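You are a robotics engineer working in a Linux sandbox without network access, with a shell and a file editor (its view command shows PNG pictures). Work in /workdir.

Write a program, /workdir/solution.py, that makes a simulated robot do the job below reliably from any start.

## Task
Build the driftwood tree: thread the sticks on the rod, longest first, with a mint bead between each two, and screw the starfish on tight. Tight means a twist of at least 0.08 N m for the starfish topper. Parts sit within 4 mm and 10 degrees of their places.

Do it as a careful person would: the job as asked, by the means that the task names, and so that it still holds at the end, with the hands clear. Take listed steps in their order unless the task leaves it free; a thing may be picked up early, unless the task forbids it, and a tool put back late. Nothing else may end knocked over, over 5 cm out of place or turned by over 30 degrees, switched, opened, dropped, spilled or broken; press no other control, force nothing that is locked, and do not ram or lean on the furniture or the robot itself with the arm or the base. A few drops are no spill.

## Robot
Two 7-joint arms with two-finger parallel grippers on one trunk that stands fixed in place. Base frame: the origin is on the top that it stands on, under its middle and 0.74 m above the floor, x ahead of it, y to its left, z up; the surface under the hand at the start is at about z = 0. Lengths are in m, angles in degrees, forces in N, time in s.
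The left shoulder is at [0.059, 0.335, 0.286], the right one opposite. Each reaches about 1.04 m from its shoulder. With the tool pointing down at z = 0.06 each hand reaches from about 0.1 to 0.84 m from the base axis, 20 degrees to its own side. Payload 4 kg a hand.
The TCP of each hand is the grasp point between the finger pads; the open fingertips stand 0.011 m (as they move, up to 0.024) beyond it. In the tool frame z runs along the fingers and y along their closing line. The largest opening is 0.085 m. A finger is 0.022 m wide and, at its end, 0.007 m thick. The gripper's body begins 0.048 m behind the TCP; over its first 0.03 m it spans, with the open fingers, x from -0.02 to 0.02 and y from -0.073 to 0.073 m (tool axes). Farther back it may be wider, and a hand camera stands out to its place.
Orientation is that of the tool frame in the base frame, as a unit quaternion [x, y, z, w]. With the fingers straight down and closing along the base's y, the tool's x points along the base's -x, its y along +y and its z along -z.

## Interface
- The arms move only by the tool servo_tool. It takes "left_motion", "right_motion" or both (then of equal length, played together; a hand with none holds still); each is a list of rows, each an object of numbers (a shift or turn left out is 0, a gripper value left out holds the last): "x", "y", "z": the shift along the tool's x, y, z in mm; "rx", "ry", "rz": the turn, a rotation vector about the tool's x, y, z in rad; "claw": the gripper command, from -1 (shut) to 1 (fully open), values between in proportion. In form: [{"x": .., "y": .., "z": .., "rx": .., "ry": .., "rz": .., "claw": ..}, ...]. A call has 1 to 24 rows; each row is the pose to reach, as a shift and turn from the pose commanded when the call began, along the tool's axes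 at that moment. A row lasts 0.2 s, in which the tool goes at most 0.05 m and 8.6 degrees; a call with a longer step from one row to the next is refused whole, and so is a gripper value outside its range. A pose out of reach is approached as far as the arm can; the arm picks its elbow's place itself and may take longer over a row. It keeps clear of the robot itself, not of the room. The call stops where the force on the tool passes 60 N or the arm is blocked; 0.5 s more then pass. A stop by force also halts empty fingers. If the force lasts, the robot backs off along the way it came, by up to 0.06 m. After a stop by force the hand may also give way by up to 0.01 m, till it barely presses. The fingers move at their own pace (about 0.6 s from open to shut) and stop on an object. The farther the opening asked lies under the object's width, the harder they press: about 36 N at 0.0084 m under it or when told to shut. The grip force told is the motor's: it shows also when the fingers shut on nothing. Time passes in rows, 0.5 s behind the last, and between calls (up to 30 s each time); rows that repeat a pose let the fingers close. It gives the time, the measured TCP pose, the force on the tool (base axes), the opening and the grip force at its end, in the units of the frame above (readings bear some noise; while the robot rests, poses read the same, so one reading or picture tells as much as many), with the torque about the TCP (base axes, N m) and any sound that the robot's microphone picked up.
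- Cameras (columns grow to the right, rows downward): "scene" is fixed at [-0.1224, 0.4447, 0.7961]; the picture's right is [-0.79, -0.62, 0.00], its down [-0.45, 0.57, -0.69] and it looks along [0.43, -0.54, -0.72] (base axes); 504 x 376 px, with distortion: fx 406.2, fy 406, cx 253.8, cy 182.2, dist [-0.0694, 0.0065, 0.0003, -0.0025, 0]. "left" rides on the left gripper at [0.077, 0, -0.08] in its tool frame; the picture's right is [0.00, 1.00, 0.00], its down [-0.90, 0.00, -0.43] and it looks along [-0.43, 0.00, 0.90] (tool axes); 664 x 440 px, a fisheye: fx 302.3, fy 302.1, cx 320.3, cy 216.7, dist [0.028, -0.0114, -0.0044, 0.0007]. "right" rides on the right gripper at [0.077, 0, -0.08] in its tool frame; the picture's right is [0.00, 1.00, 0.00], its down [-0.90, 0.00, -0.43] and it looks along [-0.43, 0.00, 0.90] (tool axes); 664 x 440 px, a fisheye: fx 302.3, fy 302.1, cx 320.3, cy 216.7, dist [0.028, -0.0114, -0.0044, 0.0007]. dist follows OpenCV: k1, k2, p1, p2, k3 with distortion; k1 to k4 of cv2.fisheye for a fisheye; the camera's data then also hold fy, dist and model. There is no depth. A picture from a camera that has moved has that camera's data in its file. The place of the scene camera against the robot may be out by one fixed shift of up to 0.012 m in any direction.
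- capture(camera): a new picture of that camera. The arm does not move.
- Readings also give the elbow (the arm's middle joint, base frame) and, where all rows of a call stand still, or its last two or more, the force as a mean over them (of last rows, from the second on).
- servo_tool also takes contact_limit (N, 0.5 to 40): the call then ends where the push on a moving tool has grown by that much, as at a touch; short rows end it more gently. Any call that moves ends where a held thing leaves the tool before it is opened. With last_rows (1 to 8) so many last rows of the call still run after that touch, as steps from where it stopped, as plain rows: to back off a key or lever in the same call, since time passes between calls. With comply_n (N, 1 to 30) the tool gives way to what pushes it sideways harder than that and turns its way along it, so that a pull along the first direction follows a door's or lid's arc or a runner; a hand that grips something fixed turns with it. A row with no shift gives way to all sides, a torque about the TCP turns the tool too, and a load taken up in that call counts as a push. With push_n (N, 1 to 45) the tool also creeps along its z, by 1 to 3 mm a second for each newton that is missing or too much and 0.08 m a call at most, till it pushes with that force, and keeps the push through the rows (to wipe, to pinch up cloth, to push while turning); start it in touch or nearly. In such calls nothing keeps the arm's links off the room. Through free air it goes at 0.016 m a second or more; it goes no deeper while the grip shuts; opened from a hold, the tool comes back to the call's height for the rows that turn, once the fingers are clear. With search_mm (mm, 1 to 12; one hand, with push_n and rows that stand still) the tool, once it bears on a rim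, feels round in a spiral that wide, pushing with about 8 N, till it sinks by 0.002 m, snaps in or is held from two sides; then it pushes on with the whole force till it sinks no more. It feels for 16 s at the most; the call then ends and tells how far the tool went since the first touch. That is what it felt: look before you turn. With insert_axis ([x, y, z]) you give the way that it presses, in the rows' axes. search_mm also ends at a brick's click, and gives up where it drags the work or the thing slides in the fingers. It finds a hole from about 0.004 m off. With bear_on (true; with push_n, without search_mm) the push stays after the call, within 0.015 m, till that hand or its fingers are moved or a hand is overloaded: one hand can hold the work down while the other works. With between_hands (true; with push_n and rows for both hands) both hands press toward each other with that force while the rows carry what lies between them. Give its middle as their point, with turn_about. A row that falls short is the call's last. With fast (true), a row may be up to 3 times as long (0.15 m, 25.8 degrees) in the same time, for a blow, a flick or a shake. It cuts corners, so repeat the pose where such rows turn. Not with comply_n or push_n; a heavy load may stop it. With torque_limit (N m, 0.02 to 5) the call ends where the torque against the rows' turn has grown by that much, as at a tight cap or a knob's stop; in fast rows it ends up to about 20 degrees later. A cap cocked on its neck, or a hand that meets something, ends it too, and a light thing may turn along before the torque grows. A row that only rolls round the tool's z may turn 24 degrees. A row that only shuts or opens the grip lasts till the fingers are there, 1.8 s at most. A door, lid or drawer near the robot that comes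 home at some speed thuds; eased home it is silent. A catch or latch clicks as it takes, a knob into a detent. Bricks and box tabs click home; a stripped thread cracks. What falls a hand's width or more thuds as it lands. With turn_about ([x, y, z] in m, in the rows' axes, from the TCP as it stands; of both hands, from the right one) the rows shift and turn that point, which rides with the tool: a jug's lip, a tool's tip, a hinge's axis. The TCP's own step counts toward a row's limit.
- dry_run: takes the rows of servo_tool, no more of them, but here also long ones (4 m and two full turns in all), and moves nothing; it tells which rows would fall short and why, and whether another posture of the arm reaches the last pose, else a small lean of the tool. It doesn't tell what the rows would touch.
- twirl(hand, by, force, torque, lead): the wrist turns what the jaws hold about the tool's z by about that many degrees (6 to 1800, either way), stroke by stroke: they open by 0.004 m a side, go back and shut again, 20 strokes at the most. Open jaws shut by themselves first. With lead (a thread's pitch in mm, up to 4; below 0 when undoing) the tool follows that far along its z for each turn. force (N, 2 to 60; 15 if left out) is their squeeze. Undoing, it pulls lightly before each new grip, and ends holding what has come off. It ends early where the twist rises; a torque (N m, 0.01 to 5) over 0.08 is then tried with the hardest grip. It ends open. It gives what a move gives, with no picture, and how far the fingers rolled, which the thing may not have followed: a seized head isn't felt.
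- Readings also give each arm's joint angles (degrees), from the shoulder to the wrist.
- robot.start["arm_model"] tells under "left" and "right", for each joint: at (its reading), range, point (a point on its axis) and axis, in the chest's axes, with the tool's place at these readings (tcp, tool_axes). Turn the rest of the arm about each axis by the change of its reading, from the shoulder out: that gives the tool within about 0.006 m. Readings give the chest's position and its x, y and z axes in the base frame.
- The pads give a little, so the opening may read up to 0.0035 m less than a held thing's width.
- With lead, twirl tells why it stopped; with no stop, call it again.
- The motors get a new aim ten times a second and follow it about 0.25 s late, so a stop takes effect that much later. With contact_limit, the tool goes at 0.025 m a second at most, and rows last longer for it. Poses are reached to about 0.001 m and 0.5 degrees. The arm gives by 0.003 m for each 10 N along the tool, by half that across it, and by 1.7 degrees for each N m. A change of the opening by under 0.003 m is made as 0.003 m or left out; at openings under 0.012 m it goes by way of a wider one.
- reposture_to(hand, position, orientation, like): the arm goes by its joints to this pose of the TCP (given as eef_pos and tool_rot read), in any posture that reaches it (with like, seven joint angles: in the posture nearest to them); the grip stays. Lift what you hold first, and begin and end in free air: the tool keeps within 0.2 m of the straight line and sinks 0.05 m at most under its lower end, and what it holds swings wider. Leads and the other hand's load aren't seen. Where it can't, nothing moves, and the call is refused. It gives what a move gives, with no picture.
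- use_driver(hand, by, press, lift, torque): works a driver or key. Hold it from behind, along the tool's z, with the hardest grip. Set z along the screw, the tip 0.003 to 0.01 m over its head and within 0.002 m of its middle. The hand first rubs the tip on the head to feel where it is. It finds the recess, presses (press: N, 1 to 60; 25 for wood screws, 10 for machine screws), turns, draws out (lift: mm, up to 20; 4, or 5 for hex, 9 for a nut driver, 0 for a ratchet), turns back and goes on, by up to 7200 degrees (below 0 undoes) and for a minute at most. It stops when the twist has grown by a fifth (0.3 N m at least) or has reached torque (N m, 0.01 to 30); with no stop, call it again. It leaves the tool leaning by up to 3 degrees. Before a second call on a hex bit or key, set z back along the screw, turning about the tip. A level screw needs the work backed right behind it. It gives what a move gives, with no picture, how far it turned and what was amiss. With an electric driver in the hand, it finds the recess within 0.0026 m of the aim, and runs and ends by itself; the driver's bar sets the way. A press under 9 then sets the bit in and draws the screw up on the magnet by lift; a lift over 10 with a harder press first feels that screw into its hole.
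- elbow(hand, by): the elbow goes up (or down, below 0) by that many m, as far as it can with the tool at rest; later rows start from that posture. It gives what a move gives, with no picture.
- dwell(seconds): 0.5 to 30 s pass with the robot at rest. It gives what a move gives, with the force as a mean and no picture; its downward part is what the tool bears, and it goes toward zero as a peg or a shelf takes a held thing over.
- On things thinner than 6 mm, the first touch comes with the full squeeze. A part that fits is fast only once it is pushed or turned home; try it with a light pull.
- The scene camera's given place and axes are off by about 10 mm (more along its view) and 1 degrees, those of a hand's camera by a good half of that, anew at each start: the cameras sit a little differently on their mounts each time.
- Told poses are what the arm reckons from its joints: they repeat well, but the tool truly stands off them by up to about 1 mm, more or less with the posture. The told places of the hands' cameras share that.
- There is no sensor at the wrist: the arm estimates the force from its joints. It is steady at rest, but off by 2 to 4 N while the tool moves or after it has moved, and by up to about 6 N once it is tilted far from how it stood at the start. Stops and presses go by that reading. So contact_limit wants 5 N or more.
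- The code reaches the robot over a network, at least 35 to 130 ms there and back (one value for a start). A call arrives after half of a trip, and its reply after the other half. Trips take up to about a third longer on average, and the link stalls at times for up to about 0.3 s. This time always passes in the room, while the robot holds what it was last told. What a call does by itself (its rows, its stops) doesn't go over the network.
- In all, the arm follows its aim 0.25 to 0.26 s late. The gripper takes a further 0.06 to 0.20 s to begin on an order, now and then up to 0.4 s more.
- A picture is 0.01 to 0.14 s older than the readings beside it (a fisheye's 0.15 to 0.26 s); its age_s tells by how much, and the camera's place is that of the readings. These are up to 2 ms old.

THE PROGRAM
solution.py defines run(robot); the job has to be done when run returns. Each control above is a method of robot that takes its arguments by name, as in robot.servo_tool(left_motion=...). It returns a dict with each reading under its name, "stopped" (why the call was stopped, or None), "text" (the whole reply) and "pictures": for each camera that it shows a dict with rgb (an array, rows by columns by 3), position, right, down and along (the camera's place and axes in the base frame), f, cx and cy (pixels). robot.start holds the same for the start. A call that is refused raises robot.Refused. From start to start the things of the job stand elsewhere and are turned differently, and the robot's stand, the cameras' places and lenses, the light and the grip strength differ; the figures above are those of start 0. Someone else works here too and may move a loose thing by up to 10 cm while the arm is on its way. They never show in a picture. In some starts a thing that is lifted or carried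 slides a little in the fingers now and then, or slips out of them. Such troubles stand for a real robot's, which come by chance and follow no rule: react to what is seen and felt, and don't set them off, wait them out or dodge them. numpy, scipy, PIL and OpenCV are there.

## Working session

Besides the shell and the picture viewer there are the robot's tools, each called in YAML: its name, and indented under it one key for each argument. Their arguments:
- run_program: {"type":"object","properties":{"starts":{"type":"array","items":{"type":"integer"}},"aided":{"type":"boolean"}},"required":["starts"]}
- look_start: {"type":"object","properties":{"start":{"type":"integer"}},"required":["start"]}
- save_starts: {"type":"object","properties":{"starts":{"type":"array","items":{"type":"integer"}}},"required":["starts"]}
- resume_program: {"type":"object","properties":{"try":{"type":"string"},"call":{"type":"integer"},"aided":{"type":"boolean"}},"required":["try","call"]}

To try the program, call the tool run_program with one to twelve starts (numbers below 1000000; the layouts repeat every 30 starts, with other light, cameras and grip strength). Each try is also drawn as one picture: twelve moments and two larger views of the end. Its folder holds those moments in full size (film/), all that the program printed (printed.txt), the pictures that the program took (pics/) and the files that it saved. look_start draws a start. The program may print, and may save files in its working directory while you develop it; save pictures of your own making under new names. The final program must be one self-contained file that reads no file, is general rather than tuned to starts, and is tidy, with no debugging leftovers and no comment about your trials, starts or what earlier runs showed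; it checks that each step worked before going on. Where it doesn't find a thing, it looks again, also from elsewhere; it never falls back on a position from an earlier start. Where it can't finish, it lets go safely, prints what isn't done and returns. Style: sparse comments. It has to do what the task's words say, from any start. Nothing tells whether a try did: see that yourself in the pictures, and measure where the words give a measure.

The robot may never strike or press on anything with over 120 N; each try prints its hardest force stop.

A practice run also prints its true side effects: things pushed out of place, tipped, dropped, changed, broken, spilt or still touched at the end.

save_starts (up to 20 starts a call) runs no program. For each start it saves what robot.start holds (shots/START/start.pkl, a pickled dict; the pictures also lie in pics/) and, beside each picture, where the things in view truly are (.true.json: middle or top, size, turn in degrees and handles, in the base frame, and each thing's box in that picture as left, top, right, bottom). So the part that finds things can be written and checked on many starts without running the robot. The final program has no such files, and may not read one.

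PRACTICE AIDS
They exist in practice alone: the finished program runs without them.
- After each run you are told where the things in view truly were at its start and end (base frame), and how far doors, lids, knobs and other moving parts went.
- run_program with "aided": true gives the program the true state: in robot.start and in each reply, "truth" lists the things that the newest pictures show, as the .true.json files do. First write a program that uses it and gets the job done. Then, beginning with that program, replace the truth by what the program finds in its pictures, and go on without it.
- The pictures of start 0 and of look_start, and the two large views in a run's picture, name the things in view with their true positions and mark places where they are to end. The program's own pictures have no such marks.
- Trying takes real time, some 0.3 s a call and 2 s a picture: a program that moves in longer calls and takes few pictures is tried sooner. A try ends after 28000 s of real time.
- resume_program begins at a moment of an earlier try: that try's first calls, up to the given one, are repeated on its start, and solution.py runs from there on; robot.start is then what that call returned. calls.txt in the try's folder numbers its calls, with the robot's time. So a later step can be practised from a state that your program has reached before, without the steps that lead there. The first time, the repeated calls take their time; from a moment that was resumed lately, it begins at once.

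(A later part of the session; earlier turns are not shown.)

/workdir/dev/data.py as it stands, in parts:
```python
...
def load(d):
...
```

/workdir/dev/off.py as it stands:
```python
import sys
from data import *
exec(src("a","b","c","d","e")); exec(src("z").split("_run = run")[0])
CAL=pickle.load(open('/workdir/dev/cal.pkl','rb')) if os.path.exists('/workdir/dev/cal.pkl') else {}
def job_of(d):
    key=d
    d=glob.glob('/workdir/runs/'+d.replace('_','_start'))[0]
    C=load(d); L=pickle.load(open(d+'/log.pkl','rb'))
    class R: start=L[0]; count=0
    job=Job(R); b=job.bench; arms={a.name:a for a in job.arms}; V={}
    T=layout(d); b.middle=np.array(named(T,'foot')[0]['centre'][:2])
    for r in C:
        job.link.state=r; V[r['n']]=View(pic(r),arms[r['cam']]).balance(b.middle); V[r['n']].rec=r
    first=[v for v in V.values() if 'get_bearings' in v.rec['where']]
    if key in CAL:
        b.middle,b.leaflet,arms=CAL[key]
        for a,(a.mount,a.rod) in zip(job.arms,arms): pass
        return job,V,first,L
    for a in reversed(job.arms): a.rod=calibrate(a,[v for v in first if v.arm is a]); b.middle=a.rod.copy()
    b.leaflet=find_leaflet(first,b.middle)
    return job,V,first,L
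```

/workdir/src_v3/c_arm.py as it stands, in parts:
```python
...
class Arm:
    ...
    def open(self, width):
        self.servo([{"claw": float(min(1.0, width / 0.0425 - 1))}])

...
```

run_program:
  starts: [112,113,114,115,116,117,118,119,120,122]
  aided: false

```text
start 112: the program ran to its end; ended at 1044 s after 534 calls; force stops 0; side effects: none; picture: runs/030_start112/film.png
truly, at the start (base frame, m): driftwood stick middle [0.293, 0.295, 0.019], turned -88.0 degrees; mint barrel bead middle [0.342, -0.094, 0.02], turned 120.0 degrees; driftwood stick middle [0.237, -0.135, 0.019], turned -92.0 degrees; mint barrel bead middle [0.351, -0.175, 0.02], turned -122.0 degrees; driftwood stick middle [0.409, 0.285, 0.019], turned -93.0 degrees; mint barrel bead middle [0.34, -0.226, 0.02], turned 169.0 degrees; driftwood stick middle [0.24, 0.262, 0.019], turned -81.0 degrees; mint barrel bead middle [0.413, -0.13, 0.02], turned -90.0 degrees; driftwood stick middle [0.298, -0.155, 0.019], turned -86.0 degrees; mint barrel bead middle [0.413, -0.19, 0.02], turned -90.0 degrees; driftwood stick middle [0.351, 0.23, 0.019], turned -93.0 degrees; starfish topper middle [0.412, -0.009, 0.044], turned -106.0 degrees; driftwood tree leaflet middle [0.561, 0.112, 0.133], turned -90.0 degrees; slate tree foot middle [0.318, 0.08, 0.115], turned -90.0 degrees; driftwood project board middle [0.318, 0.08, 0.011], turned -90.0 degrees
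truly, at the end (base frame, m): driftwood stick middle [0.317, 0.08, 0.059], turned -83.0 degrees; driftwood stick middle [0.317, 0.08, 0.087], turned -114.0 degrees; driftwood stick middle [0.317, 0.079, 0.116], turned 109.0 degrees; driftwood stick middle [0.318, 0.08, 0.145], turned -100.0 degrees; mint barrel bead middle [0.318, 0.08, 0.073], turned -90.0 degrees; driftwood stick middle [0.318, 0.079, 0.174], turned -64.0 degrees; driftwood stick middle [0.318, 0.079, 0.203], turned -97.0 degrees; starfish topper middle [0.318, 0.08, 0.242], turned 22.0 degrees
Starting this step again, because the stick is not between the fingers.
The tree is built and the starfish is tight.

start 113: the program ran to its end; ended at 910 s after 439 calls; force stops 0; side effects: none; picture: runs/030_start113/film.png
truly, at the start (base frame, m): driftwood stick middle [0.243, 0.295, 0.019], turned -88.0 degrees; mint barrel bead middle [0.308, -0.105, 0.02], turned -90.0 degrees; driftwood stick middle [0.187, -0.135, 0.019], turned -92.0 degrees; mint barrel bead middle [0.308, -0.16, 0.02], turned -90.0 degrees; driftwood stick middle [0.359, 0.285, 0.019], turned -93.0 degrees; mint barrel bead middle [0.308, -0.215, 0.02], turned -90.0 degrees; driftwood stick middle [0.183, 0.28, 0.019], turned -87.0 degrees; mint barrel bead middle [0.363, -0.13, 0.02], turned -90.0 degrees; driftwood stick middle [0.248, -0.155, 0.019], turned -86.0 degrees; mint barrel bead middle [0.363, -0.19, 0.02], turned -90.0 degrees; driftwood stick middle [0.301, 0.23, 0.019], turned -93.0 degrees; starfish topper middle [0.391, 0.038, 0.044], turned -116.0 degrees; driftwood tree leaflet middle [0.531, 0.11, 0.133], turned -91.0 degrees; slate tree foot middle [0.268, 0.08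, 0.115], turned -90.0 degrees; driftwood project board middle [0.268, 0.08, 0.011], turned -90.0 degrees
truly, at the end (base frame, m): driftwood stick middle [0.268, 0.08, 0.059], turned -84.0 degrees; mint barrel bead middle [0.268, 0.08, 0.073], turned -95.0 degrees; driftwood stick middle [0.267, 0.081, 0.087], turned -116.0 degrees; mint barrel bead middle [0.269, 0.081, 0.131], turned -94.0 degrees; driftwood stick middle [0.267, 0.08, 0.116], turned 110.0 degrees; mint barrel bead middle [0.268, 0.08, 0.189], turned -106.0 degrees; driftwood stick middle [0.268, 0.08, 0.145], turned -102.0 degrees; mint barrel bead middle [0.269, 0.08, 0.102], turned -78.0 degrees; driftwood stick middle [0.268, 0.081, 0.174], turned -64.0 degrees; mint barrel bead middle [0.268, 0.081, 0.16], turned -84.0 degrees; driftwood stick middle [0.269, 0.08, 0.203], turned -97.0 degrees; starfish topper middle [0.269, 0.08, 0.242], turned 32.0 degrees
The tree is built and the starfish is tight.

start 114: the program ran to its end; ended at 792 s after 381 calls; force stops 0; side effects: none; picture: runs/030_start114/film.png
truly, at the start (base frame, m): driftwood stick middle [0.293, 0.195, 0.019], turned -88.0 degrees; mint barrel bead middle [0.358, -0.205, 0.02], turned -90.0 degrees; driftwood stick middle [0.237, -0.235, 0.019], turned -92.0 degrees; mint barrel bead middle [0.358, -0.26, 0.02], turned -90.0 degrees; driftwood stick middle [0.409, 0.185, 0.019], turned -93.0 degrees; mint barrel bead middle [0.358, -0.315, 0.02], turned -90.0 degrees; driftwood stick middle [0.233, 0.18, 0.019], turned -87.0 degrees; mint barrel bead middle [0.429, -0.235, 0.02], turned 113.0 degrees; driftwood stick middle [0.298, -0.255, 0.019], turned -86.0 degrees; mint barrel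 bead middle [0.413, -0.29, 0.02], turned -90.0 degrees; driftwood stick middle [0.351, 0.13, 0.019], turned -93.0 degrees; starfish topper middle [0.413, -0.083, 0.044], turned -142.0 degrees; driftwood tree leaflet middle [0.585, -0.037, 0.133], turned -90.0 degrees; slate tree foot middle [0.318, -0.02, 0.115], turned -90.0 degrees; driftwood project board middle [0.318, -0.02, 0.011], turned -90.0 degrees
truly, at the end (base frame, m): driftwood stick middle [0.317, -0.019, 0.059], turned -84.0 degrees; mint barrel bead middle [0.319, -0.02, 0.073], turned -90.0 degrees; driftwood stick middle [0.317, -0.019, 0.087], turned -115.0 degrees; driftwood stick middle [0.318, -0.019, 0.203], turned -98.0 degrees; starfish topper middle [0.318, -0.02, 0.242], turned 17.0 degrees
The tree is built and the starfish is tight.

start 115: the program ran to its end; ended at 964 s after 476 calls; force stops 0; side effects: none; picture: runs/030_start115/film.png
truly, at the start (base frame, m): driftwood stick middle [0.243, 0.245, 0.019], turned -88.0 degrees; mint barrel bead middle [0.308, -0.155, 0.02], turned -90.0 degrees; driftwood stick middle [0.187, -0.185, 0.019], turned -92.0 degrees; mint barrel bead middle [0.308, -0.21, 0.02], turned -90.0 degrees; driftwood stick middle [0.373, 0.215, 0.019], turned -72.0 degrees; mint barrel bead middle [0.308, -0.265, 0.02], turned -90.0 degrees; driftwood stick middle [0.164, 0.237, 0.019], turned -121.0 degrees; mint barrel bead middle [0.363, -0.18, 0.02], turned -90.0 degrees; driftwood stick middle [0.248, -0.205, 0.019], turned -86.0 degrees; mint barrel bead middle [0.363, -0.24, 0.02], turned -90.0 degrees; driftwood stick middle [0.301, 0.18, 0.019], turned -93.0 degrees; starfish topper middle [0.369, -0.044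, 0.044], turned 89.0 degrees; driftwood tree leaflet middle [0.529, 0.002, 0.133], turned -90.0 degrees; slate tree foot middle [0.268, 0.03, 0.115], turned -90.0 degrees; driftwood project board middle [0.268, 0.03, 0.011], turned -90.0 degrees
truly, at the end (base frame, m): driftwood stick middle [0.269, 0.03, 0.059], turned -83.0 degrees; mint barrel bead middle [0.269, 0.03, 0.131], turned -93.0 degrees; driftwood stick middle [0.267, 0.03, 0.087], turned -116.0 degrees; driftwood stick middle [0.269, 0.029, 0.116], turned -71.0 degrees; mint barrel bead middle [0.268, 0.03, 0.189], turned -91.0 degrees; driftwood stick middle [0.269, 0.03, 0.145], turned 79.0 degrees; driftwood stick middle [0.269, 0.029, 0.174], turned -63.0 degrees; driftwood stick middle [0.268, 0.03, 0.203], turned -97.0 degrees; starfish topper middle [0.268, 0.03, 0.242], turned -151.0 degrees
The tree is built and the starfish is tight.

start 116: the program ran to its end; ended at 869 s after 427 calls; force stops 0; side effects: none; picture: runs/030_start116/film.png
truly, at the start (base frame, m): driftwood stick middle [0.293, 0.245, 0.019], turned -88.0 degrees; mint barrel bead middle [0.358, -0.155, 0.02], turned -90.0 degrees; driftwood stick middle [0.237, -0.185, 0.019], turned -92.0 degrees; mint barrel bead middle [0.358, -0.21, 0.02], turned -90.0 degrees; driftwood stick middle [0.422, 0.212, 0.019], turned 91.0 degrees; mint barrel bead middle [0.358, -0.265, 0.02], turned -90.0 degrees; driftwood stick middle [0.233, 0.23, 0.019], turned -87.0 degrees; mint barrel bead middle [0.413, -0.18, 0.02], turned -90.0 degrees; driftwood stick middle [0.298, -0.205, 0.019], turned -86.0 degrees; mint barrel bead middle [0.412, -0.226, 0.02], turned -98.0 degrees; driftwood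 stick middle [0.351, 0.18, 0.019], turned -93.0 degrees; starfish topper middle [0.424, -0.011, 0.044], turned 29.0 degrees; driftwood tree leaflet middle [0.581, 0.088, 0.133], turned -89.0 degrees; slate tree foot middle [0.318, 0.03, 0.115], turned -90.0 degrees; driftwood project board middle [0.318, 0.03, 0.011], turned -90.0 degrees
truly, at the end (base frame, m): driftwood stick middle [0.317, 0.029, 0.059], turned -83.0 degrees; mint barrel bead middle [0.318, 0.03, 0.073], turned -93.0 degrees; driftwood stick middle [0.317, 0.03, 0.087], turned -114.0 degrees; mint barrel bead middle [0.319, 0.029, 0.16], turned -89.0 degrees; driftwood stick middle [0.317, 0.029, 0.116], turned 110.0 degrees; mint barrel bead middle [0.319, 0.03, 0.102], turned -89.0 degrees; driftwood stick middle [0.319, 0.029, 0.145], turned -101.0 degrees; mint barrel bead middle [0.318, 0.03, 0.131], turned -39.0 degrees; driftwood stick middle [0.318, 0.03, 0.174], turned -64.0 degrees; mint barrel bead middle [0.319, 0.029, 0.189], turned -90.0 degrees; driftwood stick middle [0.319, 0.029, 0.203], turned -97.0 degrees; starfish topper middle [0.318, 0.029, 0.242], turned -146.0 degrees
Starting this step again, because the bead slipped out of the fingers.
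The tree is built and the starfish is tight.

start 117: the program ran to its end; ended at 1036 s after 528 calls; force stops 0; side effects: none; picture: runs/030_start117/film.png
truly, at the start (base frame, m): driftwood stick middle [0.343, 0.345, 0.019], turned -88.0 degrees; mint barrel bead middle [0.399, -0.053, 0.02], turned -69.0 degrees; driftwood stick middle [0.287, -0.085, 0.019], turned -92.0 degrees; mint barrel bead middle [0.408, -0.11, 0.02], turned -90.0 degrees; driftwood stick middle [0.459, 0.335, 0.019], turned -93.0 degrees; mint barrel bead middle [0.408, -0.165, 0.02], turned -90.0 degrees; driftwood stick middle [0.283, 0.33, 0.019], turned -87.0 degrees; mint barrel bead middle [0.463, -0.08, 0.02], turned -90.0 degrees; driftwood stick middle [0.348, -0.105, 0.019], turned -86.0 degrees; mint barrel bead middle [0.463, -0.14, 0.02], turned -90.0 degrees; driftwood stick middle [0.401, 0.28, 0.019], turned -93.0 degrees; starfish topper middle [0.377, 0.013, 0.044], turned 79.0 degrees; slate tree foot middle [0.368, 0.13, 0.115], turned -90.0 degrees; driftwood project board middle [0.368, 0.13, 0.011], turned -90.0 degrees; driftwood tree leaflet middle [0.625, 0.15, 0.133], turned -88.0 degrees
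truly, at the end (base frame, m): driftwood stick middle [0.369, 0.13, 0.059], turned -83.0 degrees; driftwood stick middle [0.368, 0.132, 0.087], turned -116.0 degrees; driftwood stick middle [0.37, 0.132, 0.116], turned -71.0 degrees; driftwood stick middle [0.369, 0.131, 0.145], turned -101.0 degrees; mint barrel bead middle [0.369, 0.131, 0.131], turned -90.0 degrees; driftwood stick middle [0.369, 0.13, 0.174], turned -63.0 degrees; mint barrel bead middle [0.369, 0.13, 0.189], turned -97.0 degrees; driftwood stick middle [0.368, 0.131, 0.203], turned -96.0 degrees; starfish topper middle [0.368, 0.131, 0.242], turned -160.0 degrees
Starting this step again, because the fingers met something beside the stick.
The tree is built and the starfish is tight.

start 118: the program ran to its end; ended at 913 s after 441 calls; force stops 0; side effects: none; picture: runs/030_start118/film.png
truly, at the start (base frame, m): driftwood stick middle [0.243, 0.245, 0.019], turned -88.0 degrees; mint barrel bead middle [0.326, -0.137, 0.02], turned 75.0 degrees; driftwood stick middle [0.187, -0.185, 0.019], turned -92.0 degrees; mint barrel bead middle [0.308, -0.21, 0.02], turned -90.0 degrees; driftwood stick middle [0.359, 0.235, 0.019], turned -93.0 degrees; mint barrel bead middle [0.308, -0.265, 0.02], turned -90.0 degrees; driftwood stick middle [0.183, 0.23, 0.019], turned -87.0 degrees; mint barrel bead middle [0.363, -0.18, 0.02], turned -90.0 degrees; driftwood stick middle [0.248, -0.205, 0.019], turned -86.0 degrees; mint barrel bead middle [0.363, -0.24, 0.02], turned -90.0 degrees; driftwood stick middle [0.301, 0.18, 0.019], turned -93.0 degrees; starfish topper middle [0.283, -0.08, 0.044], turned 176.0 degrees; driftwood tree leaflet middle [0.518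, 0.003, 0.133], turned -88.0 degrees; slate tree foot middle [0.268, 0.03, 0.115], turned -90.0 degrees; driftwood project board middle [0.268, 0.03, 0.011], turned -90.0 degrees
truly, at the end (base frame, m): driftwood stick middle [0.267, 0.03, 0.059], turned -84.0 degrees; driftwood stick middle [0.267, 0.031, 0.087], turned -115.0 degrees; driftwood stick middle [0.267, 0.03, 0.116], turned 109.0 degrees; mint barrel bead middle [0.268, 0.03, 0.189], turned -91.0 degrees; driftwood stick middle [0.268, 0.03, 0.145], turned -101.0 degrees; driftwood stick middle [0.269, 0.029, 0.174], turned -63.0 degrees; driftwood stick middle [0.269, 0.03, 0.203], turned -97.0 degrees; starfish topper middle [0.268, 0.03, 0.242], turned 24.0 degrees
The tree is built and the starfish is tight.

start 119: the program ran to its end; ended at 904 s after 435 calls; force stops 0; side effects: none; picture: runs/030_start119/film.png
truly, at the start (base frame, m): driftwood stick middle [0.243, 0.295, 0.019], turned -88.0 degrees; mint barrel bead middle [0.291, -0.092, 0.02], turned 167.0 degrees; driftwood stick middle [0.187, -0.135, 0.019], turned -92.0 degrees; mint barrel bead middle [0.308, -0.16, 0.02], turned -90.0 degrees; driftwood stick middle [0.359, 0.285, 0.019], turned -93.0 degrees; mint barrel bead middle [0.308, -0.215, 0.02], turned -90.0 degrees; driftwood stick middle [0.183, 0.28, 0.019], turned -87.0 degrees; mint barrel bead middle [0.363, -0.13, 0.02], turned -90.0 degrees; driftwood stick middle [0.248, -0.155, 0.019], turned -86.0 degrees; mint barrel bead middle [0.363, -0.19, 0.02], turned -90.0 degrees; driftwood stick middle [0.301, 0.23, 0.019], turned -93.0 degrees; starfish topper middle [0.392, -0.049, 0.044], turned -104.0 degrees; driftwood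 tree leaflet middle [0.528, 0.08, 0.133], turned -90.0 degrees; slate tree foot middle [0.268, 0.08, 0.115], turned -90.0 degrees; driftwood project board middle [0.268, 0.08, 0.011], turned -90.0 degrees
truly, at the end (base frame, m): driftwood stick middle [0.267, 0.079, 0.059], turned -83.0 degrees; mint barrel bead middle [0.269, 0.079, 0.131], turned 165.0 degrees; driftwood stick middle [0.267, 0.08, 0.087], turned -114.0 degrees; mint barrel bead middle [0.269, 0.08, 0.16], turned -97.0 degrees; driftwood stick middle [0.267, 0.079, 0.116], turned 109.0 degrees; mint barrel bead middle [0.269, 0.079, 0.189], turned -92.0 degrees; driftwood stick middle [0.269, 0.079, 0.145], turned -100.0 degrees; mint barrel bead middle [0.268, 0.08, 0.073], turned -93.0 degrees; driftwood stick middle [0.268, 0.08, 0.174], turned -64.0 degrees; mint barrel bead middle [0.269, 0.08, 0.102], turned -88.0 degrees; driftwood stick middle [0.269, 0.08, 0.203], turned -97.0 degrees; starfish topper middle [0.268, 0.08, 0.242], turned 40.0 degrees
The tree is built and the starfish is tight.

start 120: the program ran to its end; ended at 835 s after 415 calls; force stops 0; side effects: none; picture: runs/030_start120/film.png
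truly, at the start (base frame, m): driftwood stick middle [0.243, 0.195, 0.019], turned -88.0 degrees; mint barrel bead middle [0.308, -0.205, 0.02], turned -90.0 degrees; driftwood stick middle [0.187, -0.235, 0.019], turned -92.0 degrees; mint barrel bead middle [0.291, -0.244, 0.02], turned 6.0 degrees; driftwood stick middle [0.359, 0.185, 0.019], turned -93.0 degrees; mint barrel bead middle [0.308, -0.315, 0.02], turned -90.0 degrees; driftwood stick middle [0.183, 0.18, 0.019], turned -87.0 degrees; mint barrel bead middle [0.363, -0.23, 0.02], turned -90.0 degrees; driftwood stick middle [0.248, -0.255, 0.019], turned -86.0 degrees; mint barrel bead middle [0.36, -0.273, 0.02], turned 83.0 degrees; driftwood stick middle [0.301, 0.13, 0.019], turned -93.0 degrees; starfish topper middle [0.297, -0.158, 0.044], turned -36.0 degrees; driftwood tree leaflet middle [0.514, -0.07, 0.133], turned -91.0 degrees; slate tree foot middle [0.268, -0.02, 0.115], turned -90.0 degrees; driftwood project board middle [0.268, -0.02, 0.011], turned -90.0 degrees
truly, at the end (base frame, m): driftwood stick middle [0.267, -0.02, 0.059], turned -84.0 degrees; mint barrel bead middle [0.268, -0.019, 0.189], turned -90.0 degrees; driftwood stick middle [0.267, -0.02, 0.087], turned -115.0 degrees; driftwood stick middle [0.267, -0.02, 0.116], turned 110.0 degrees; mint barrel bead middle [0.267, -0.019, 0.073], turned -97.0 degrees; driftwood stick middle [0.268, -0.02, 0.145], turned -100.0 degrees; mint barrel bead middle [0.268, -0.02, 0.102], turned -60.0 degrees; driftwood stick middle [0.268, -0.02, 0.174], turned -63.0 degrees; mint barrel bead middle [0.268, -0.02, 0.131], turned 82.0 degrees; driftwood stick middle [0.268, -0.02, 0.203], turned -97.0 degrees; starfish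 topper middle [0.268, -0.02, 0.242], turned 13.0 degrees
Starting this step again, because the stick is not between the fingers.
The tree is built and the starfish is tight.

start 122: the program ran to its end; ended at 1103 s after 537 calls; force stops 0; side effects: none; picture: runs/030_start122/film.png
truly, at the start (base frame, m): driftwood stick middle [0.243, 0.295, 0.019], turned -88.0 degrees; mint barrel bead middle [0.308, -0.105, 0.02], turned -90.0 degrees; driftwood stick middle [0.187, -0.135, 0.019], turned -92.0 degrees; mint barrel bead middle [0.3, -0.172, 0.02], turned -142.0 degrees; driftwood stick middle [0.368, 0.261, 0.019], turned 72.0 degrees; mint barrel bead middle [0.308, -0.215, 0.02], turned -90.0 degrees; driftwood stick middle [0.183, 0.28, 0.019], turned -87.0 degrees; mint barrel bead middle [0.353, -0.123, 0.02], turned 102.0 degrees; driftwood stick middle [0.249, -0.164, 0.019], turned -86.0 degrees; mint barrel bead middle [0.369, -0.204, 0.02], turned 31.0 degrees; driftwood stick middle [0.301, 0.23, 0.019], turned -93.0 degrees; starfish topper middle [0.408, 0.054, 0.032], turned 87.0 degrees; driftwood tree leaflet middle [0.528, 0.08, 0.133], turned -90.0 degrees; slate tree foot middle [0.268, 0.08, 0.115], turned -90.0 degrees; driftwood project board middle [0.268, 0.08, 0.011], turned -90.0 degrees
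truly, at the end (base frame, m): driftwood stick middle [0.269, 0.08, 0.059], turned -84.0 degrees; mint barrel bead middle [0.269, 0.079, 0.102], turned -90.0 degrees; driftwood stick middle [0.268, 0.08, 0.087], turned -115.0 degrees; mint barrel bead middle [0.269, 0.08, 0.189], turned -145.0 degrees; driftwood stick middle [0.269, 0.081, 0.116], turned -71.0 degrees; mint barrel bead middle [0.269, 0.08, 0.16], turned -91.0 degrees; driftwood stick middle [0.269, 0.08, 0.145], turned -101.0 degrees; mint barrel bead middle [0.268, 0.08, 0.131], turned 104.0 degrees; driftwood stick middle [0.269, 0.079, 0.174], turned -65.0 degrees; mint barrel bead middle [0.268, 0.079, 0.073], turned 32.0 degrees; driftwood stick middle [0.269, 0.08, 0.203], turned -99.0 degrees; starfish topper middle [0.268, 0.08, 0.242], turned -172.0 degrees
Starting this step again, because the bead is not between the fingers.
The tree is built and the starfish is tight.
```

View /workdir/runs/030_start114/film.png

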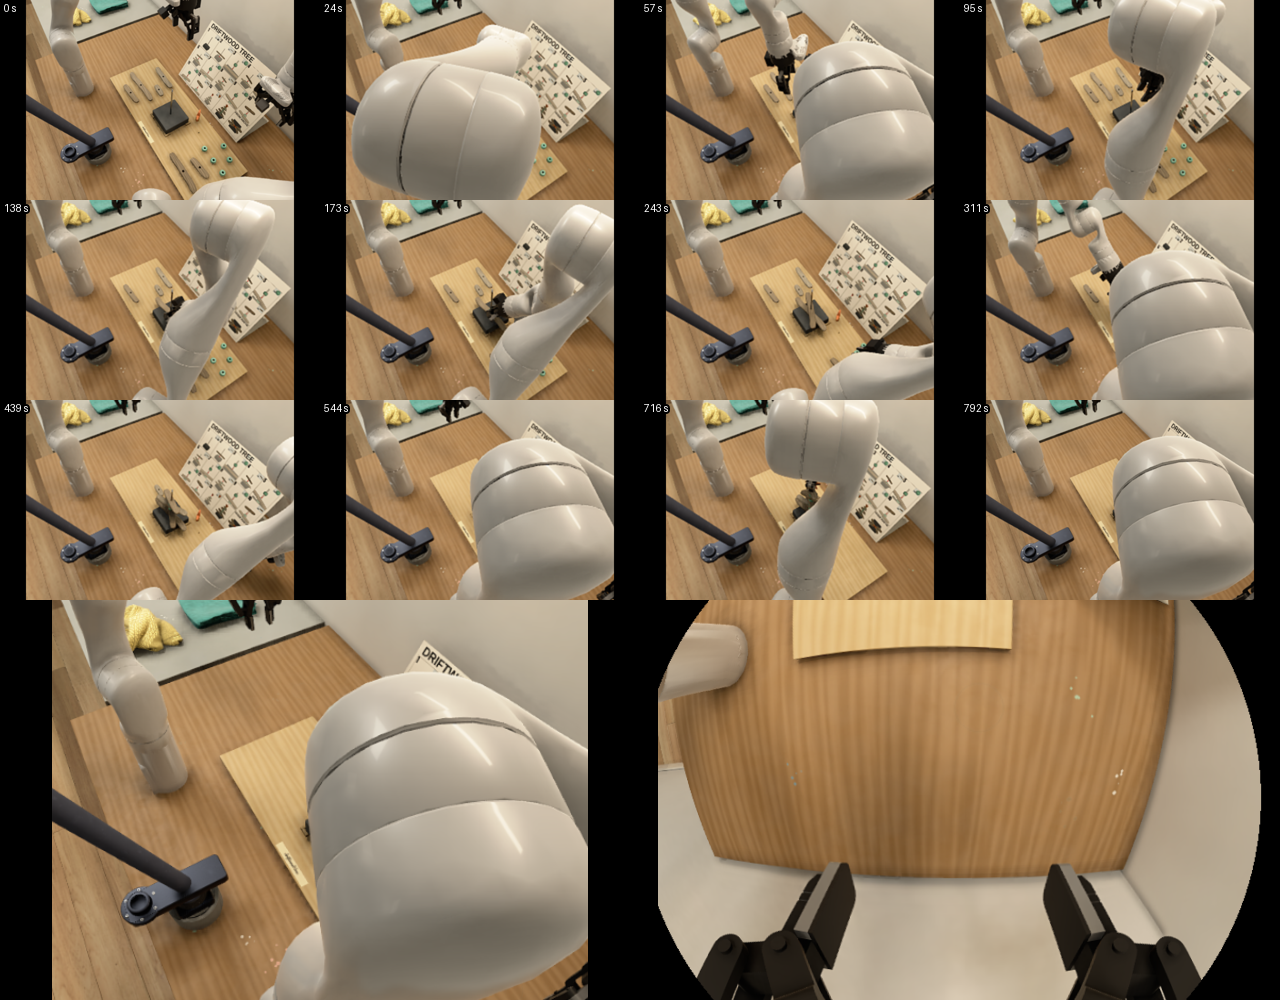

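```bash
cd /workdir && cp solution.py final_v1.py && cp -r src src_v4 && ls runs/030_start117 runs/030_start117/film && sed -n 1,5p runs/030_start117/calls.txt && grep -n -i "stop\|touch" runs/030_start117/calls.txt | head -20; ls runs/030_start117/pics | grep png | tr '\n' ' '
```

```text
runs/030_start117:
calls.txt
film
film.png
pics
printed.txt
solution.py

runs/030_start117/film:
00_0s.png
01_51s.png
02_74s.png
03_129s.png
04_182s.png
05_261s.png
06_323s.png
07_456s.png
08_629s.png
09_819s.png
10_910s.png
11_1036s.png
1 1.2 s servo_tool
2 2.3 s servo_tool
3 4.5 s servo_tool
4 20.7 s reposture_to
5 21.3 s capture
000_left.png 000_right.png 000_scene.png 006_left.png 010_right.png 016_right.png 020_right.png 024_right.png 028_right.png 041_left.png 044_left.png 048_left.png 053_left.png 070_right.png 075_right.png 093_left.png 098_left.png 103_left.png 108_right.png 111_right.png 115_right.png 126_left.png 136_left.png 140_left.png 144_left.png 155_right.png 158_right.png 161_right.png 171_left.png 176_left.png 188_left.png 192_left.png 195_left.png 209_right.png 212_right.png 215_right.png 223_left.png 227_left.png 250_right.png 255_right.png 281_left.png 285_left.png 308_right.png 312_right.png 335_left.png 339_left.png 364_right.png 369_right.png 392_left.png 396_left.png 417_right.png 421_right.png 436_right.png 440_right.png 454_right.png 458_right.png 482_left.png 486_left.png 507_right.png 511_right.png 
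```

```bash
cd /workdir && cat dev/crop.py; python3 - <<'EOF'
from PIL import Image
d='runs/030_start117/pics/'
fs=['070_right','075_right','126_left','144_left','171_left','176_left']
W=Image.new('RGB',(664*2,440*3))
for i,f in enumerate(fs): W.paste(Image.open(d+f+'.png'),(664*(i%2),440*(i//2)))
W.save('view/a.png')
EOF
sed -n 118,135p runs/030_start117/calls.txt | tr '\n' ';'; echo; sed -n 168,186p runs/030_start117/calls.txt | tr '\n' ';'
```

```text
import sys; sys.path.insert(0,'/workdir/dev')
from data import *
# usage: crop.py cols half scale cx cy run:n ...
cols,half,scale,cx,cy=int(sys.argv[1]),int(sys.argv[2]),float(sys.argv[3]),int(sys.argv[4]),int(sys.argv[5])
ims=[]; cache={}
for a in sys.argv[6:]:
    d,ns=a.split(':'); d=glob.glob('/workdir/runs/'+d.replace('_','_start'))[0]
    C=cache.setdefault(d,None) or load(d); cache[d]=C
    for n in ns.split(','):
        r=[c for c in C if c['n']==int(n)][0]; im=pic(r)['rgb']
        if half: im=im[max(0,cy-half):cy+half,max(0,cx-half):cx+half]
        im=cv2.resize(im,None,fx=scale,fy=scale,interpolation=cv2.INTER_CUBIC if scale>1 else cv2.INTER_AREA)
        cv2.putText(im,a.split(':')[0]+'#'+n,(4,14),0,0.5,(255,0,0),1); ims.append(im)
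mont(ims,cols)
118 215.3 s servo_tool;119 215.9 s capture;120 216.9 s servo_tool;121 218.6 s reposture_to;122 220.0 s servo_tool;123 221.7 s reposture_to;124 223.1 s servo_tool;125 224.7 s servo_tool;126 226.8 s servo_tool;127 228.8 s servo_tool;128 229.6 s servo_tool;129 230.2 s capture;130 231.8 s servo_tool;131 232.5 s servo_tool;132 233.1 s capture;133 234.7 s servo_tool;134 235.5 s servo_tool;135 236.1 s capture;
168 291.5 s servo_tool;169 293.9 s reposture_to;170 294.7 s servo_tool;171 296.3 s reposture_to;172 297.6 s servo_tool;173 300.3 s reposture_to;174 302.0 s servo_tool;175 304.4 s servo_tool;176 306.4 s servo_tool;177 307.2 s servo_tool;178 307.7 s capture;179 309.3 s servo_tool;180 310.1 s servo_tool;181 310.6 s capture;182 312.2 s servo_tool;183 313.0 s servo_tool;184 313.6 s capture;185 320.5 s servo_tool;186 321.7 s servo_tool;
```

View /workdir/view/a.png

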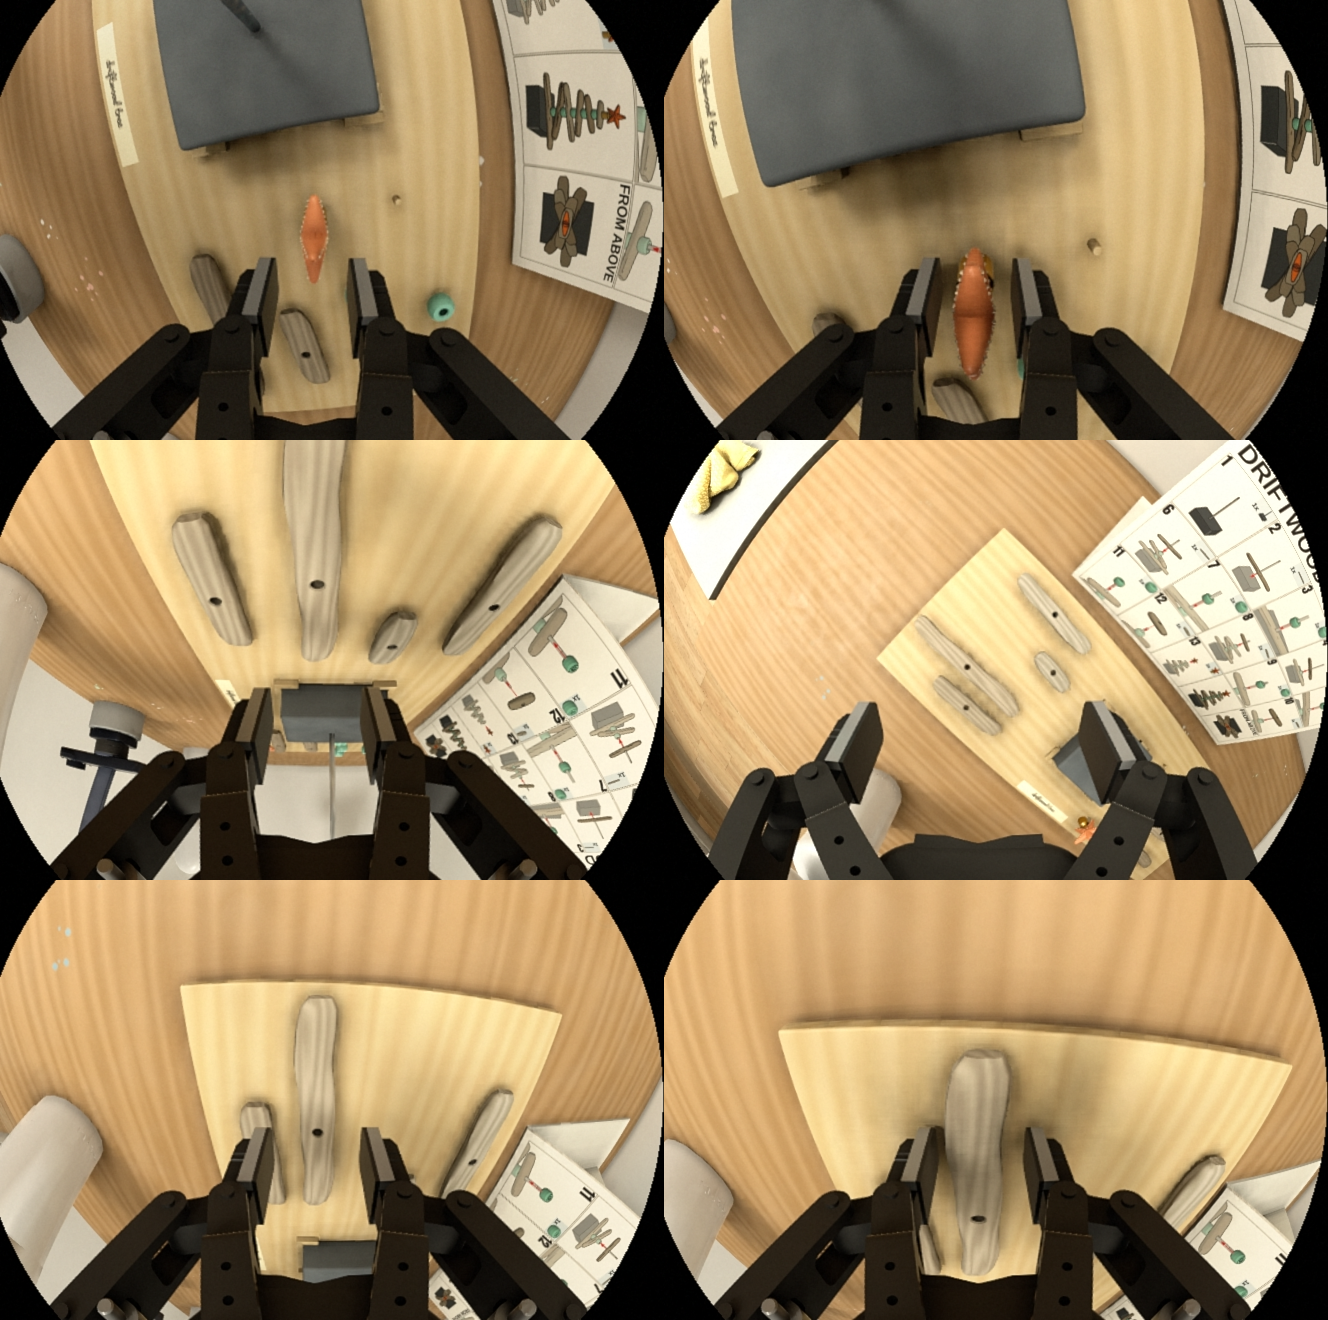

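```bash
cd /workdir/dev && cat tq.py; for r in 029_103 029_105 029_106 029_107 029_109; do echo == $r; timeout 100 python3 tq.py $r | tail -9 | cut -c1-200; done
```

```text
import pickle,glob,sys,numpy as np
for d in sorted(glob.glob('/workdir/runs/'+sys.argv[1]+'*')):
    try: L=pickle.load(open(d+'/log.pkl','rb'))
    except: continue
    S=[(i,l) for i,l in enumerate(L) if 'torque_limit' in l.get('args',{})]
    if not S: continue
    out=[]
    for i,l in S[-4:]:
        h='left' if 'left_motion' in l['args'] else 'right'
        T=[t for t in l.get('truth',[]) if 'star' in t['name']]
        if T and T[0]['centre'][2]<0.2425 and (T[0]['yaw']+30)%180<130: out.append('%s lim%.2f yaw%d Tz%.2f%s%s'%(h[0],l['args']['torque_limit'],(T[0]['yaw']+30)%180-30,l[h+'_torque'][2],'*' if l['stopped'] else '',' dw%.2f'%L[i+1][h+'_torque'][2] if L[i+1]['call']=='dwell' else ''))
    if out: print(d[14:],' | '.join(out))
== 029_103
== 029_105
== 029_106
== 029_107
== 029_109
```

View /workdir/start0/pics/000_scene.png

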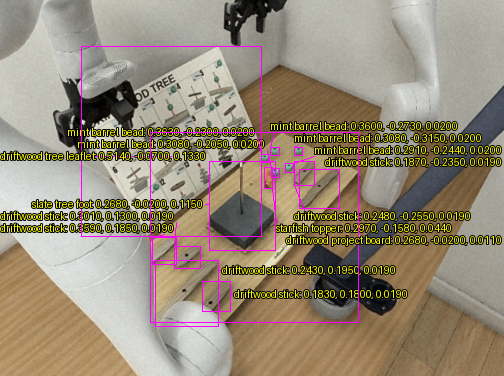

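```bash
cd /workdir/dev && timeout 200 python3 tq.py 02 | cut -c1-220; timeout 200 python3 tq.py 01 | cut -c1-220; grep -h "tight" ../runs/029*/out.txt ../runs/025*/out.txt | grep '#'
```

```text
021_start62 r lim0.45 yaw26 Tz-0.22* | r lim0.45 yaw25 Tz-0.10*
021_start65 r lim0.45 yaw32 Tz-0.04* | r lim0.45 yaw20 Tz0.07*
021_start78 r lim0.45 yaw23 Tz-0.24* | r lim0.45 yaw23 Tz-0.13*
021_start80 l lim0.45 yaw29 Tz0.19 | l lim0.45 yaw43 Tz0.06 | l lim0.45 yaw30 Tz-0.25* | l lim0.45 yaw28 Tz-0.21*
022_start73 l lim0.45 yaw31 Tz-0.13 | l lim0.45 yaw44 Tz-0.10 | l lim0.45 yaw18 Tz-0.36* | l lim0.45 yaw17 Tz-0.21*
022_start82 r lim0.45 yaw29 Tz-0.43* | r lim0.45 yaw27 Tz-0.22*
022_start87 r lim0.45 yaw33 Tz-0.14* | r lim0.45 yaw27 Tz-0.01*
025_start88 r lim0.45 yaw13 Tz-0.16* | r lim0.45 yaw13 Tz-0.12*
025_start90 l lim0.45 yaw28 Tz0.02 | l lim0.45 yaw44 Tz0.28 | l lim0.45 yaw18 Tz-0.23* | l lim0.45 yaw17 Tz-0.11*
025_start91 l lim0.45 yaw28 Tz0.06 | l lim0.45 yaw44 Tz0.19 | l lim0.45 yaw30 Tz-0.26* | l lim0.45 yaw29 Tz-0.06*
025_start93 r lim0.45 yaw28 Tz-0.40* | r lim0.45 yaw27 Tz-0.13*
025_start94 r lim0.45 yaw17 Tz-0.36* | r lim0.45 yaw16 Tz-0.31*
025_start96 r lim0.45 yaw35 Tz-0.07* | r lim0.45 yaw27 Tz0.11*
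025_start97 r lim0.45 yaw17 Tz-0.23* | r lim0.45 yaw17 Tz0.06*
025_start98 l lim0.45 yaw34 Tz-0.27 | l lim0.45 yaw47 Tz-0.10* | l lim0.45 yaw39 Tz-0.05*
026_start100 r lim0.45 yaw36 Tz-0.33* | r lim0.52 yaw32 Tz0.03*
026_start102 r lim0.45 yaw27 Tz-0.09* | r lim0.52 yaw21 Tz0.03*
026_start104 r lim0.45 yaw32 Tz-0.20* | r lim0.52 yaw18 Tz0.14*
029_start103 r lim0.45 yaw34 Tz-0.05* | r lim0.52 yaw27 Tz0.02*
029_start105 r lim0.45 yaw46 Tz-0.12* | r lim0.52 yaw31 Tz0.50 | r lim0.45 yaw-3 Tz-0.09* | r lim0.52 yaw-3 Tz-0.07*
029_start106 l lim0.45 yaw36 Tz0.18 | l lim0.45 yaw46 Tz0.36 | l lim0.45 yaw30 Tz-0.08* | l lim0.52 yaw29 Tz0.19*
029_start107 r lim0.45 yaw30 Tz-0.06* | r lim0.52 yaw29 Tz0.07*
029_start108 l lim0.45 yaw29 Tz-0.17 | l lim0.45 yaw30 Tz0.09 | l lim0.45 yaw3 Tz-0.35* | l lim0.52 yaw1 Tz-0.11*
029_start109 r lim0.45 yaw16 Tz-0.06* | r lim0.52 yaw16 Tz0.21*
029_start110 r lim0.45 yaw44 Tz-0.24* | r lim0.52 yaw34 Tz-0.13*
029_start111 r lim0.45 yaw23 Tz-0.06* | r lim0.52 yaw22 Tz0.00*
019_start61 l lim0.45 yaw33 Tz-0.15 dw-0.15 | l lim0.45 yaw46 Tz0.23 dw0.12
019_start63 r lim0.45 yaw24 Tz-0.11* dw0.02
019_start78 r lim0.45 yaw13 Tz-0.20* dw-0.08
  #412 tight 2052.3615715543247 7.960507687790056
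  #485 tight 2088.987744633394 0.22614357235536886
  #434 tight 2055.868590617918 2.77053094289397
  #409 tight 2053.299386543407 4.731642662020818
  #659 tight 2082.7649155221516 3.3399051717314023
  #345 tight 2070.3505489919817 1.0313116556536102
  #682 tight 2041.5173800476734 10.909531124453878
  #433 tight 2063.216677852469 2.295184286679131
  #460 tight 2071.8850789463886 1.2598488882707386
  #361 tight 2068.8681805103747 1.6037921657718641
  #386 tight 2056.279243463404 2.1882741353349786
  #358 tight 2057.2867570927024 1.961946202377959
  #359 tight 2068.1972482285537 1.3746209535785
  #521 tight 2050.799595018245 8.558858668528103
  #399 tight 2069.1568636073116 1.7186156095398815
  #373 tight 2040.847403132302 8.004828486206577
```

```bash
cd /workdir/dev && cat data.py | head -40; cat t14.py; cat cache.py; python3 - <<'EOF'
import pickle
print(sorted(pickle.load(open('/workdir/dev/cal.pkl','rb'))))
EOF
cd ../runs; for d in 01[7-9]* 02*; do [ -f $d/out.txt ] && echo -n "$d:$(grep -c stock $d/out.txt) "; done
```

```text
import pickle,glob,numpy as np,cv2,os
def load(d):
    L=pickle.load(open(d+'/log.pkl','rb'))
    files=[f for f in sorted(glob.glob(d+'/pics/*.png'),key=lambda f:int(os.path.basename(f).split('_')[0])) if not os.path.basename(f).startswith('000_')]
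    caps=[]; last=None
    for l in L:
        if l['call']=='capture':
            c=l['args']['camera']; r=dict(last); r.update({k:v for k,v in l.items() if v is not None}); r['cam']=c
            caps.append(r)
        else: last=l
    assert len(files)==len(caps),(len(files),len(caps))
    for r,f in zip(caps,files): r['file']=f
    return caps
def pic(r):
    p=dict(r['pictures'][r['cam']]); p['rgb']=cv2.imread(r['file'])[...,::-1].copy(); return p
def mont(ims,cols,out='/workdir/view/a.png'):
    h=max(i.shape[0] for i in ims); w=max(i.shape[1] for i in ims); rows=-(-len(ims)//cols)
    m=np.zeros((h*rows,w*cols,3),np.uint8)
    for k,i in enumerate(ims):
        i=np.clip(i,0,255).astype(np.uint8)
        if i.ndim==2: i=np.dstack([i]*3)
        m[h*(k//cols):h*(k//cols)+i.shape[0],w*(k%cols):w*(k%cols)+i.shape[1]]=i
    cv2.imwrite(out,m[...,::-1])
import json
def layout(d):
    s=int(d.rstrip('/').split('start')[-1])%30; T={}
    for f in glob.glob(f'/workdir/shots/{s}/pics/*.true.json'):
        for t in json.load(open(f))['things']: T[tuple(t['centre'])]=t
    return list(T.values())
def named(T,k): return [t for t in T if k in t['name']]
class FakeArm:
    def __init__(s,name): s.name=name; s.mount=np.zeros(6); s.width=0.085; s.board_tone=np.zeros(3); s.rod=None
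def src(*names): return ''.join(open(f).read() for n in names for f in sorted(glob.glob(f'/workdir/src/{n}*.py')))
np.set_printoptions(suppress=True,linewidth=220,precision=2)
from off import *
# replay the stock-taking of a run and compare with the truth
def rounds(V,L):
    ns=[n for n,v in V.items() if 'look_round' in v.rec['where']]; out=[]
    for n in ns:
        if out and all('look_round' in l['where'] or 'survey' in l['where'] for l in L if out[-1][-1]<l['n']<n) and not (V[n].arm.name=='left' and V[out[-1][-1]].arm.name=='right'): out[-1].append(n)
        else: out.append([n])
    return out
if __name__=='__main__':
  import io,contextlib
  for d in sys.argv[1:]:
    job,V,first,L=job_of(d); b=job.bench
    foot=np.array([t for l in L for t in l.get('truth',[]) if 'foot' in t['name']][0]['centre'])
    for ns in [[v.rec['n'] for v in first]]+rounds(V,L):
        T={tuple(t['centre']):t for n in ns for t in V[n].rec['truth'] if any(k in t['name'] for k in ('stick','bead','star'))}.values()
        on=[t for t in T if np.linalg.norm((t['centre']-foot)[:2])<0.005]; b.built=len(on)
        with contextlib.redirect_stdout(io.StringIO()): job.take_stock([V[n] for n in ns])
        s=[]
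        for t in T:
            if t in on: continue
            ps=[p for p in b.loose if p.kind in t['name'] and abs(p.size[0]-t['size'][0])<0.012 and np.linalg.norm(p.centre-t['centre'])<0.012]
            if not ps: s.append(('MISSED',t['size'][0],t['centre'],t['tilt']))
            elif not ps[0].sure or np.linalg.norm(ps[0].centre-t['centre'])>0.004: s.append(('rough',ps[0].sure,t['size'][0],np.round(1000*(ps[0].centre-t['centre'])),t['tilt']))
        print(d,ns[-1],b.built,len(b.loose),*s)
from off import *
C={}
if os.path.exists('cal.pkl'): C=pickle.load(open('cal.pkl','rb'))
for d in sys.argv[1:]:
    job,V,first,L=job_of(d); b=job.bench
    C[d]=(b.middle,b.leaflet,[(a.mount,a.rod) for a in job.arms])
pickle.dump(C,open('cal.pkl','wb'))
['019_61', '021_62', '021_65', '021_78', '021_80', '022_73', '022_82', '022_87', '022_88', '025_96', '026_104', '029_107', '029_108', '029_110']
017_start61:6 017_start63:5 017_start64:6 017_start66:6 018_start61:6 018_start69:1 018_start75:2 018_start78:6 019_start61:2 019_start63:2 019_start78:4 019_start80:8 021_start62:4 021_start65:2 021_start78:4 021_start80:7 022_start73:11 022_start82:12 022_start87:3 022_start88:6 023_start87:3 023_start88:3 024_start88:3 025_start88:3 025_start90:1 025_start91:1 025_start93:1 025_start94:1 025_start96:4 025_start97:2 025_start98:1 026_start100:4 026_start101:9 026_start102:5 026_start104:8 027_start101:3 028_start101:2 029_start103:2 029_start105:3 029_start106:2 029_start107:2 029_start108:5 029_start109:1 029_start110:6 029_start111:2 
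```

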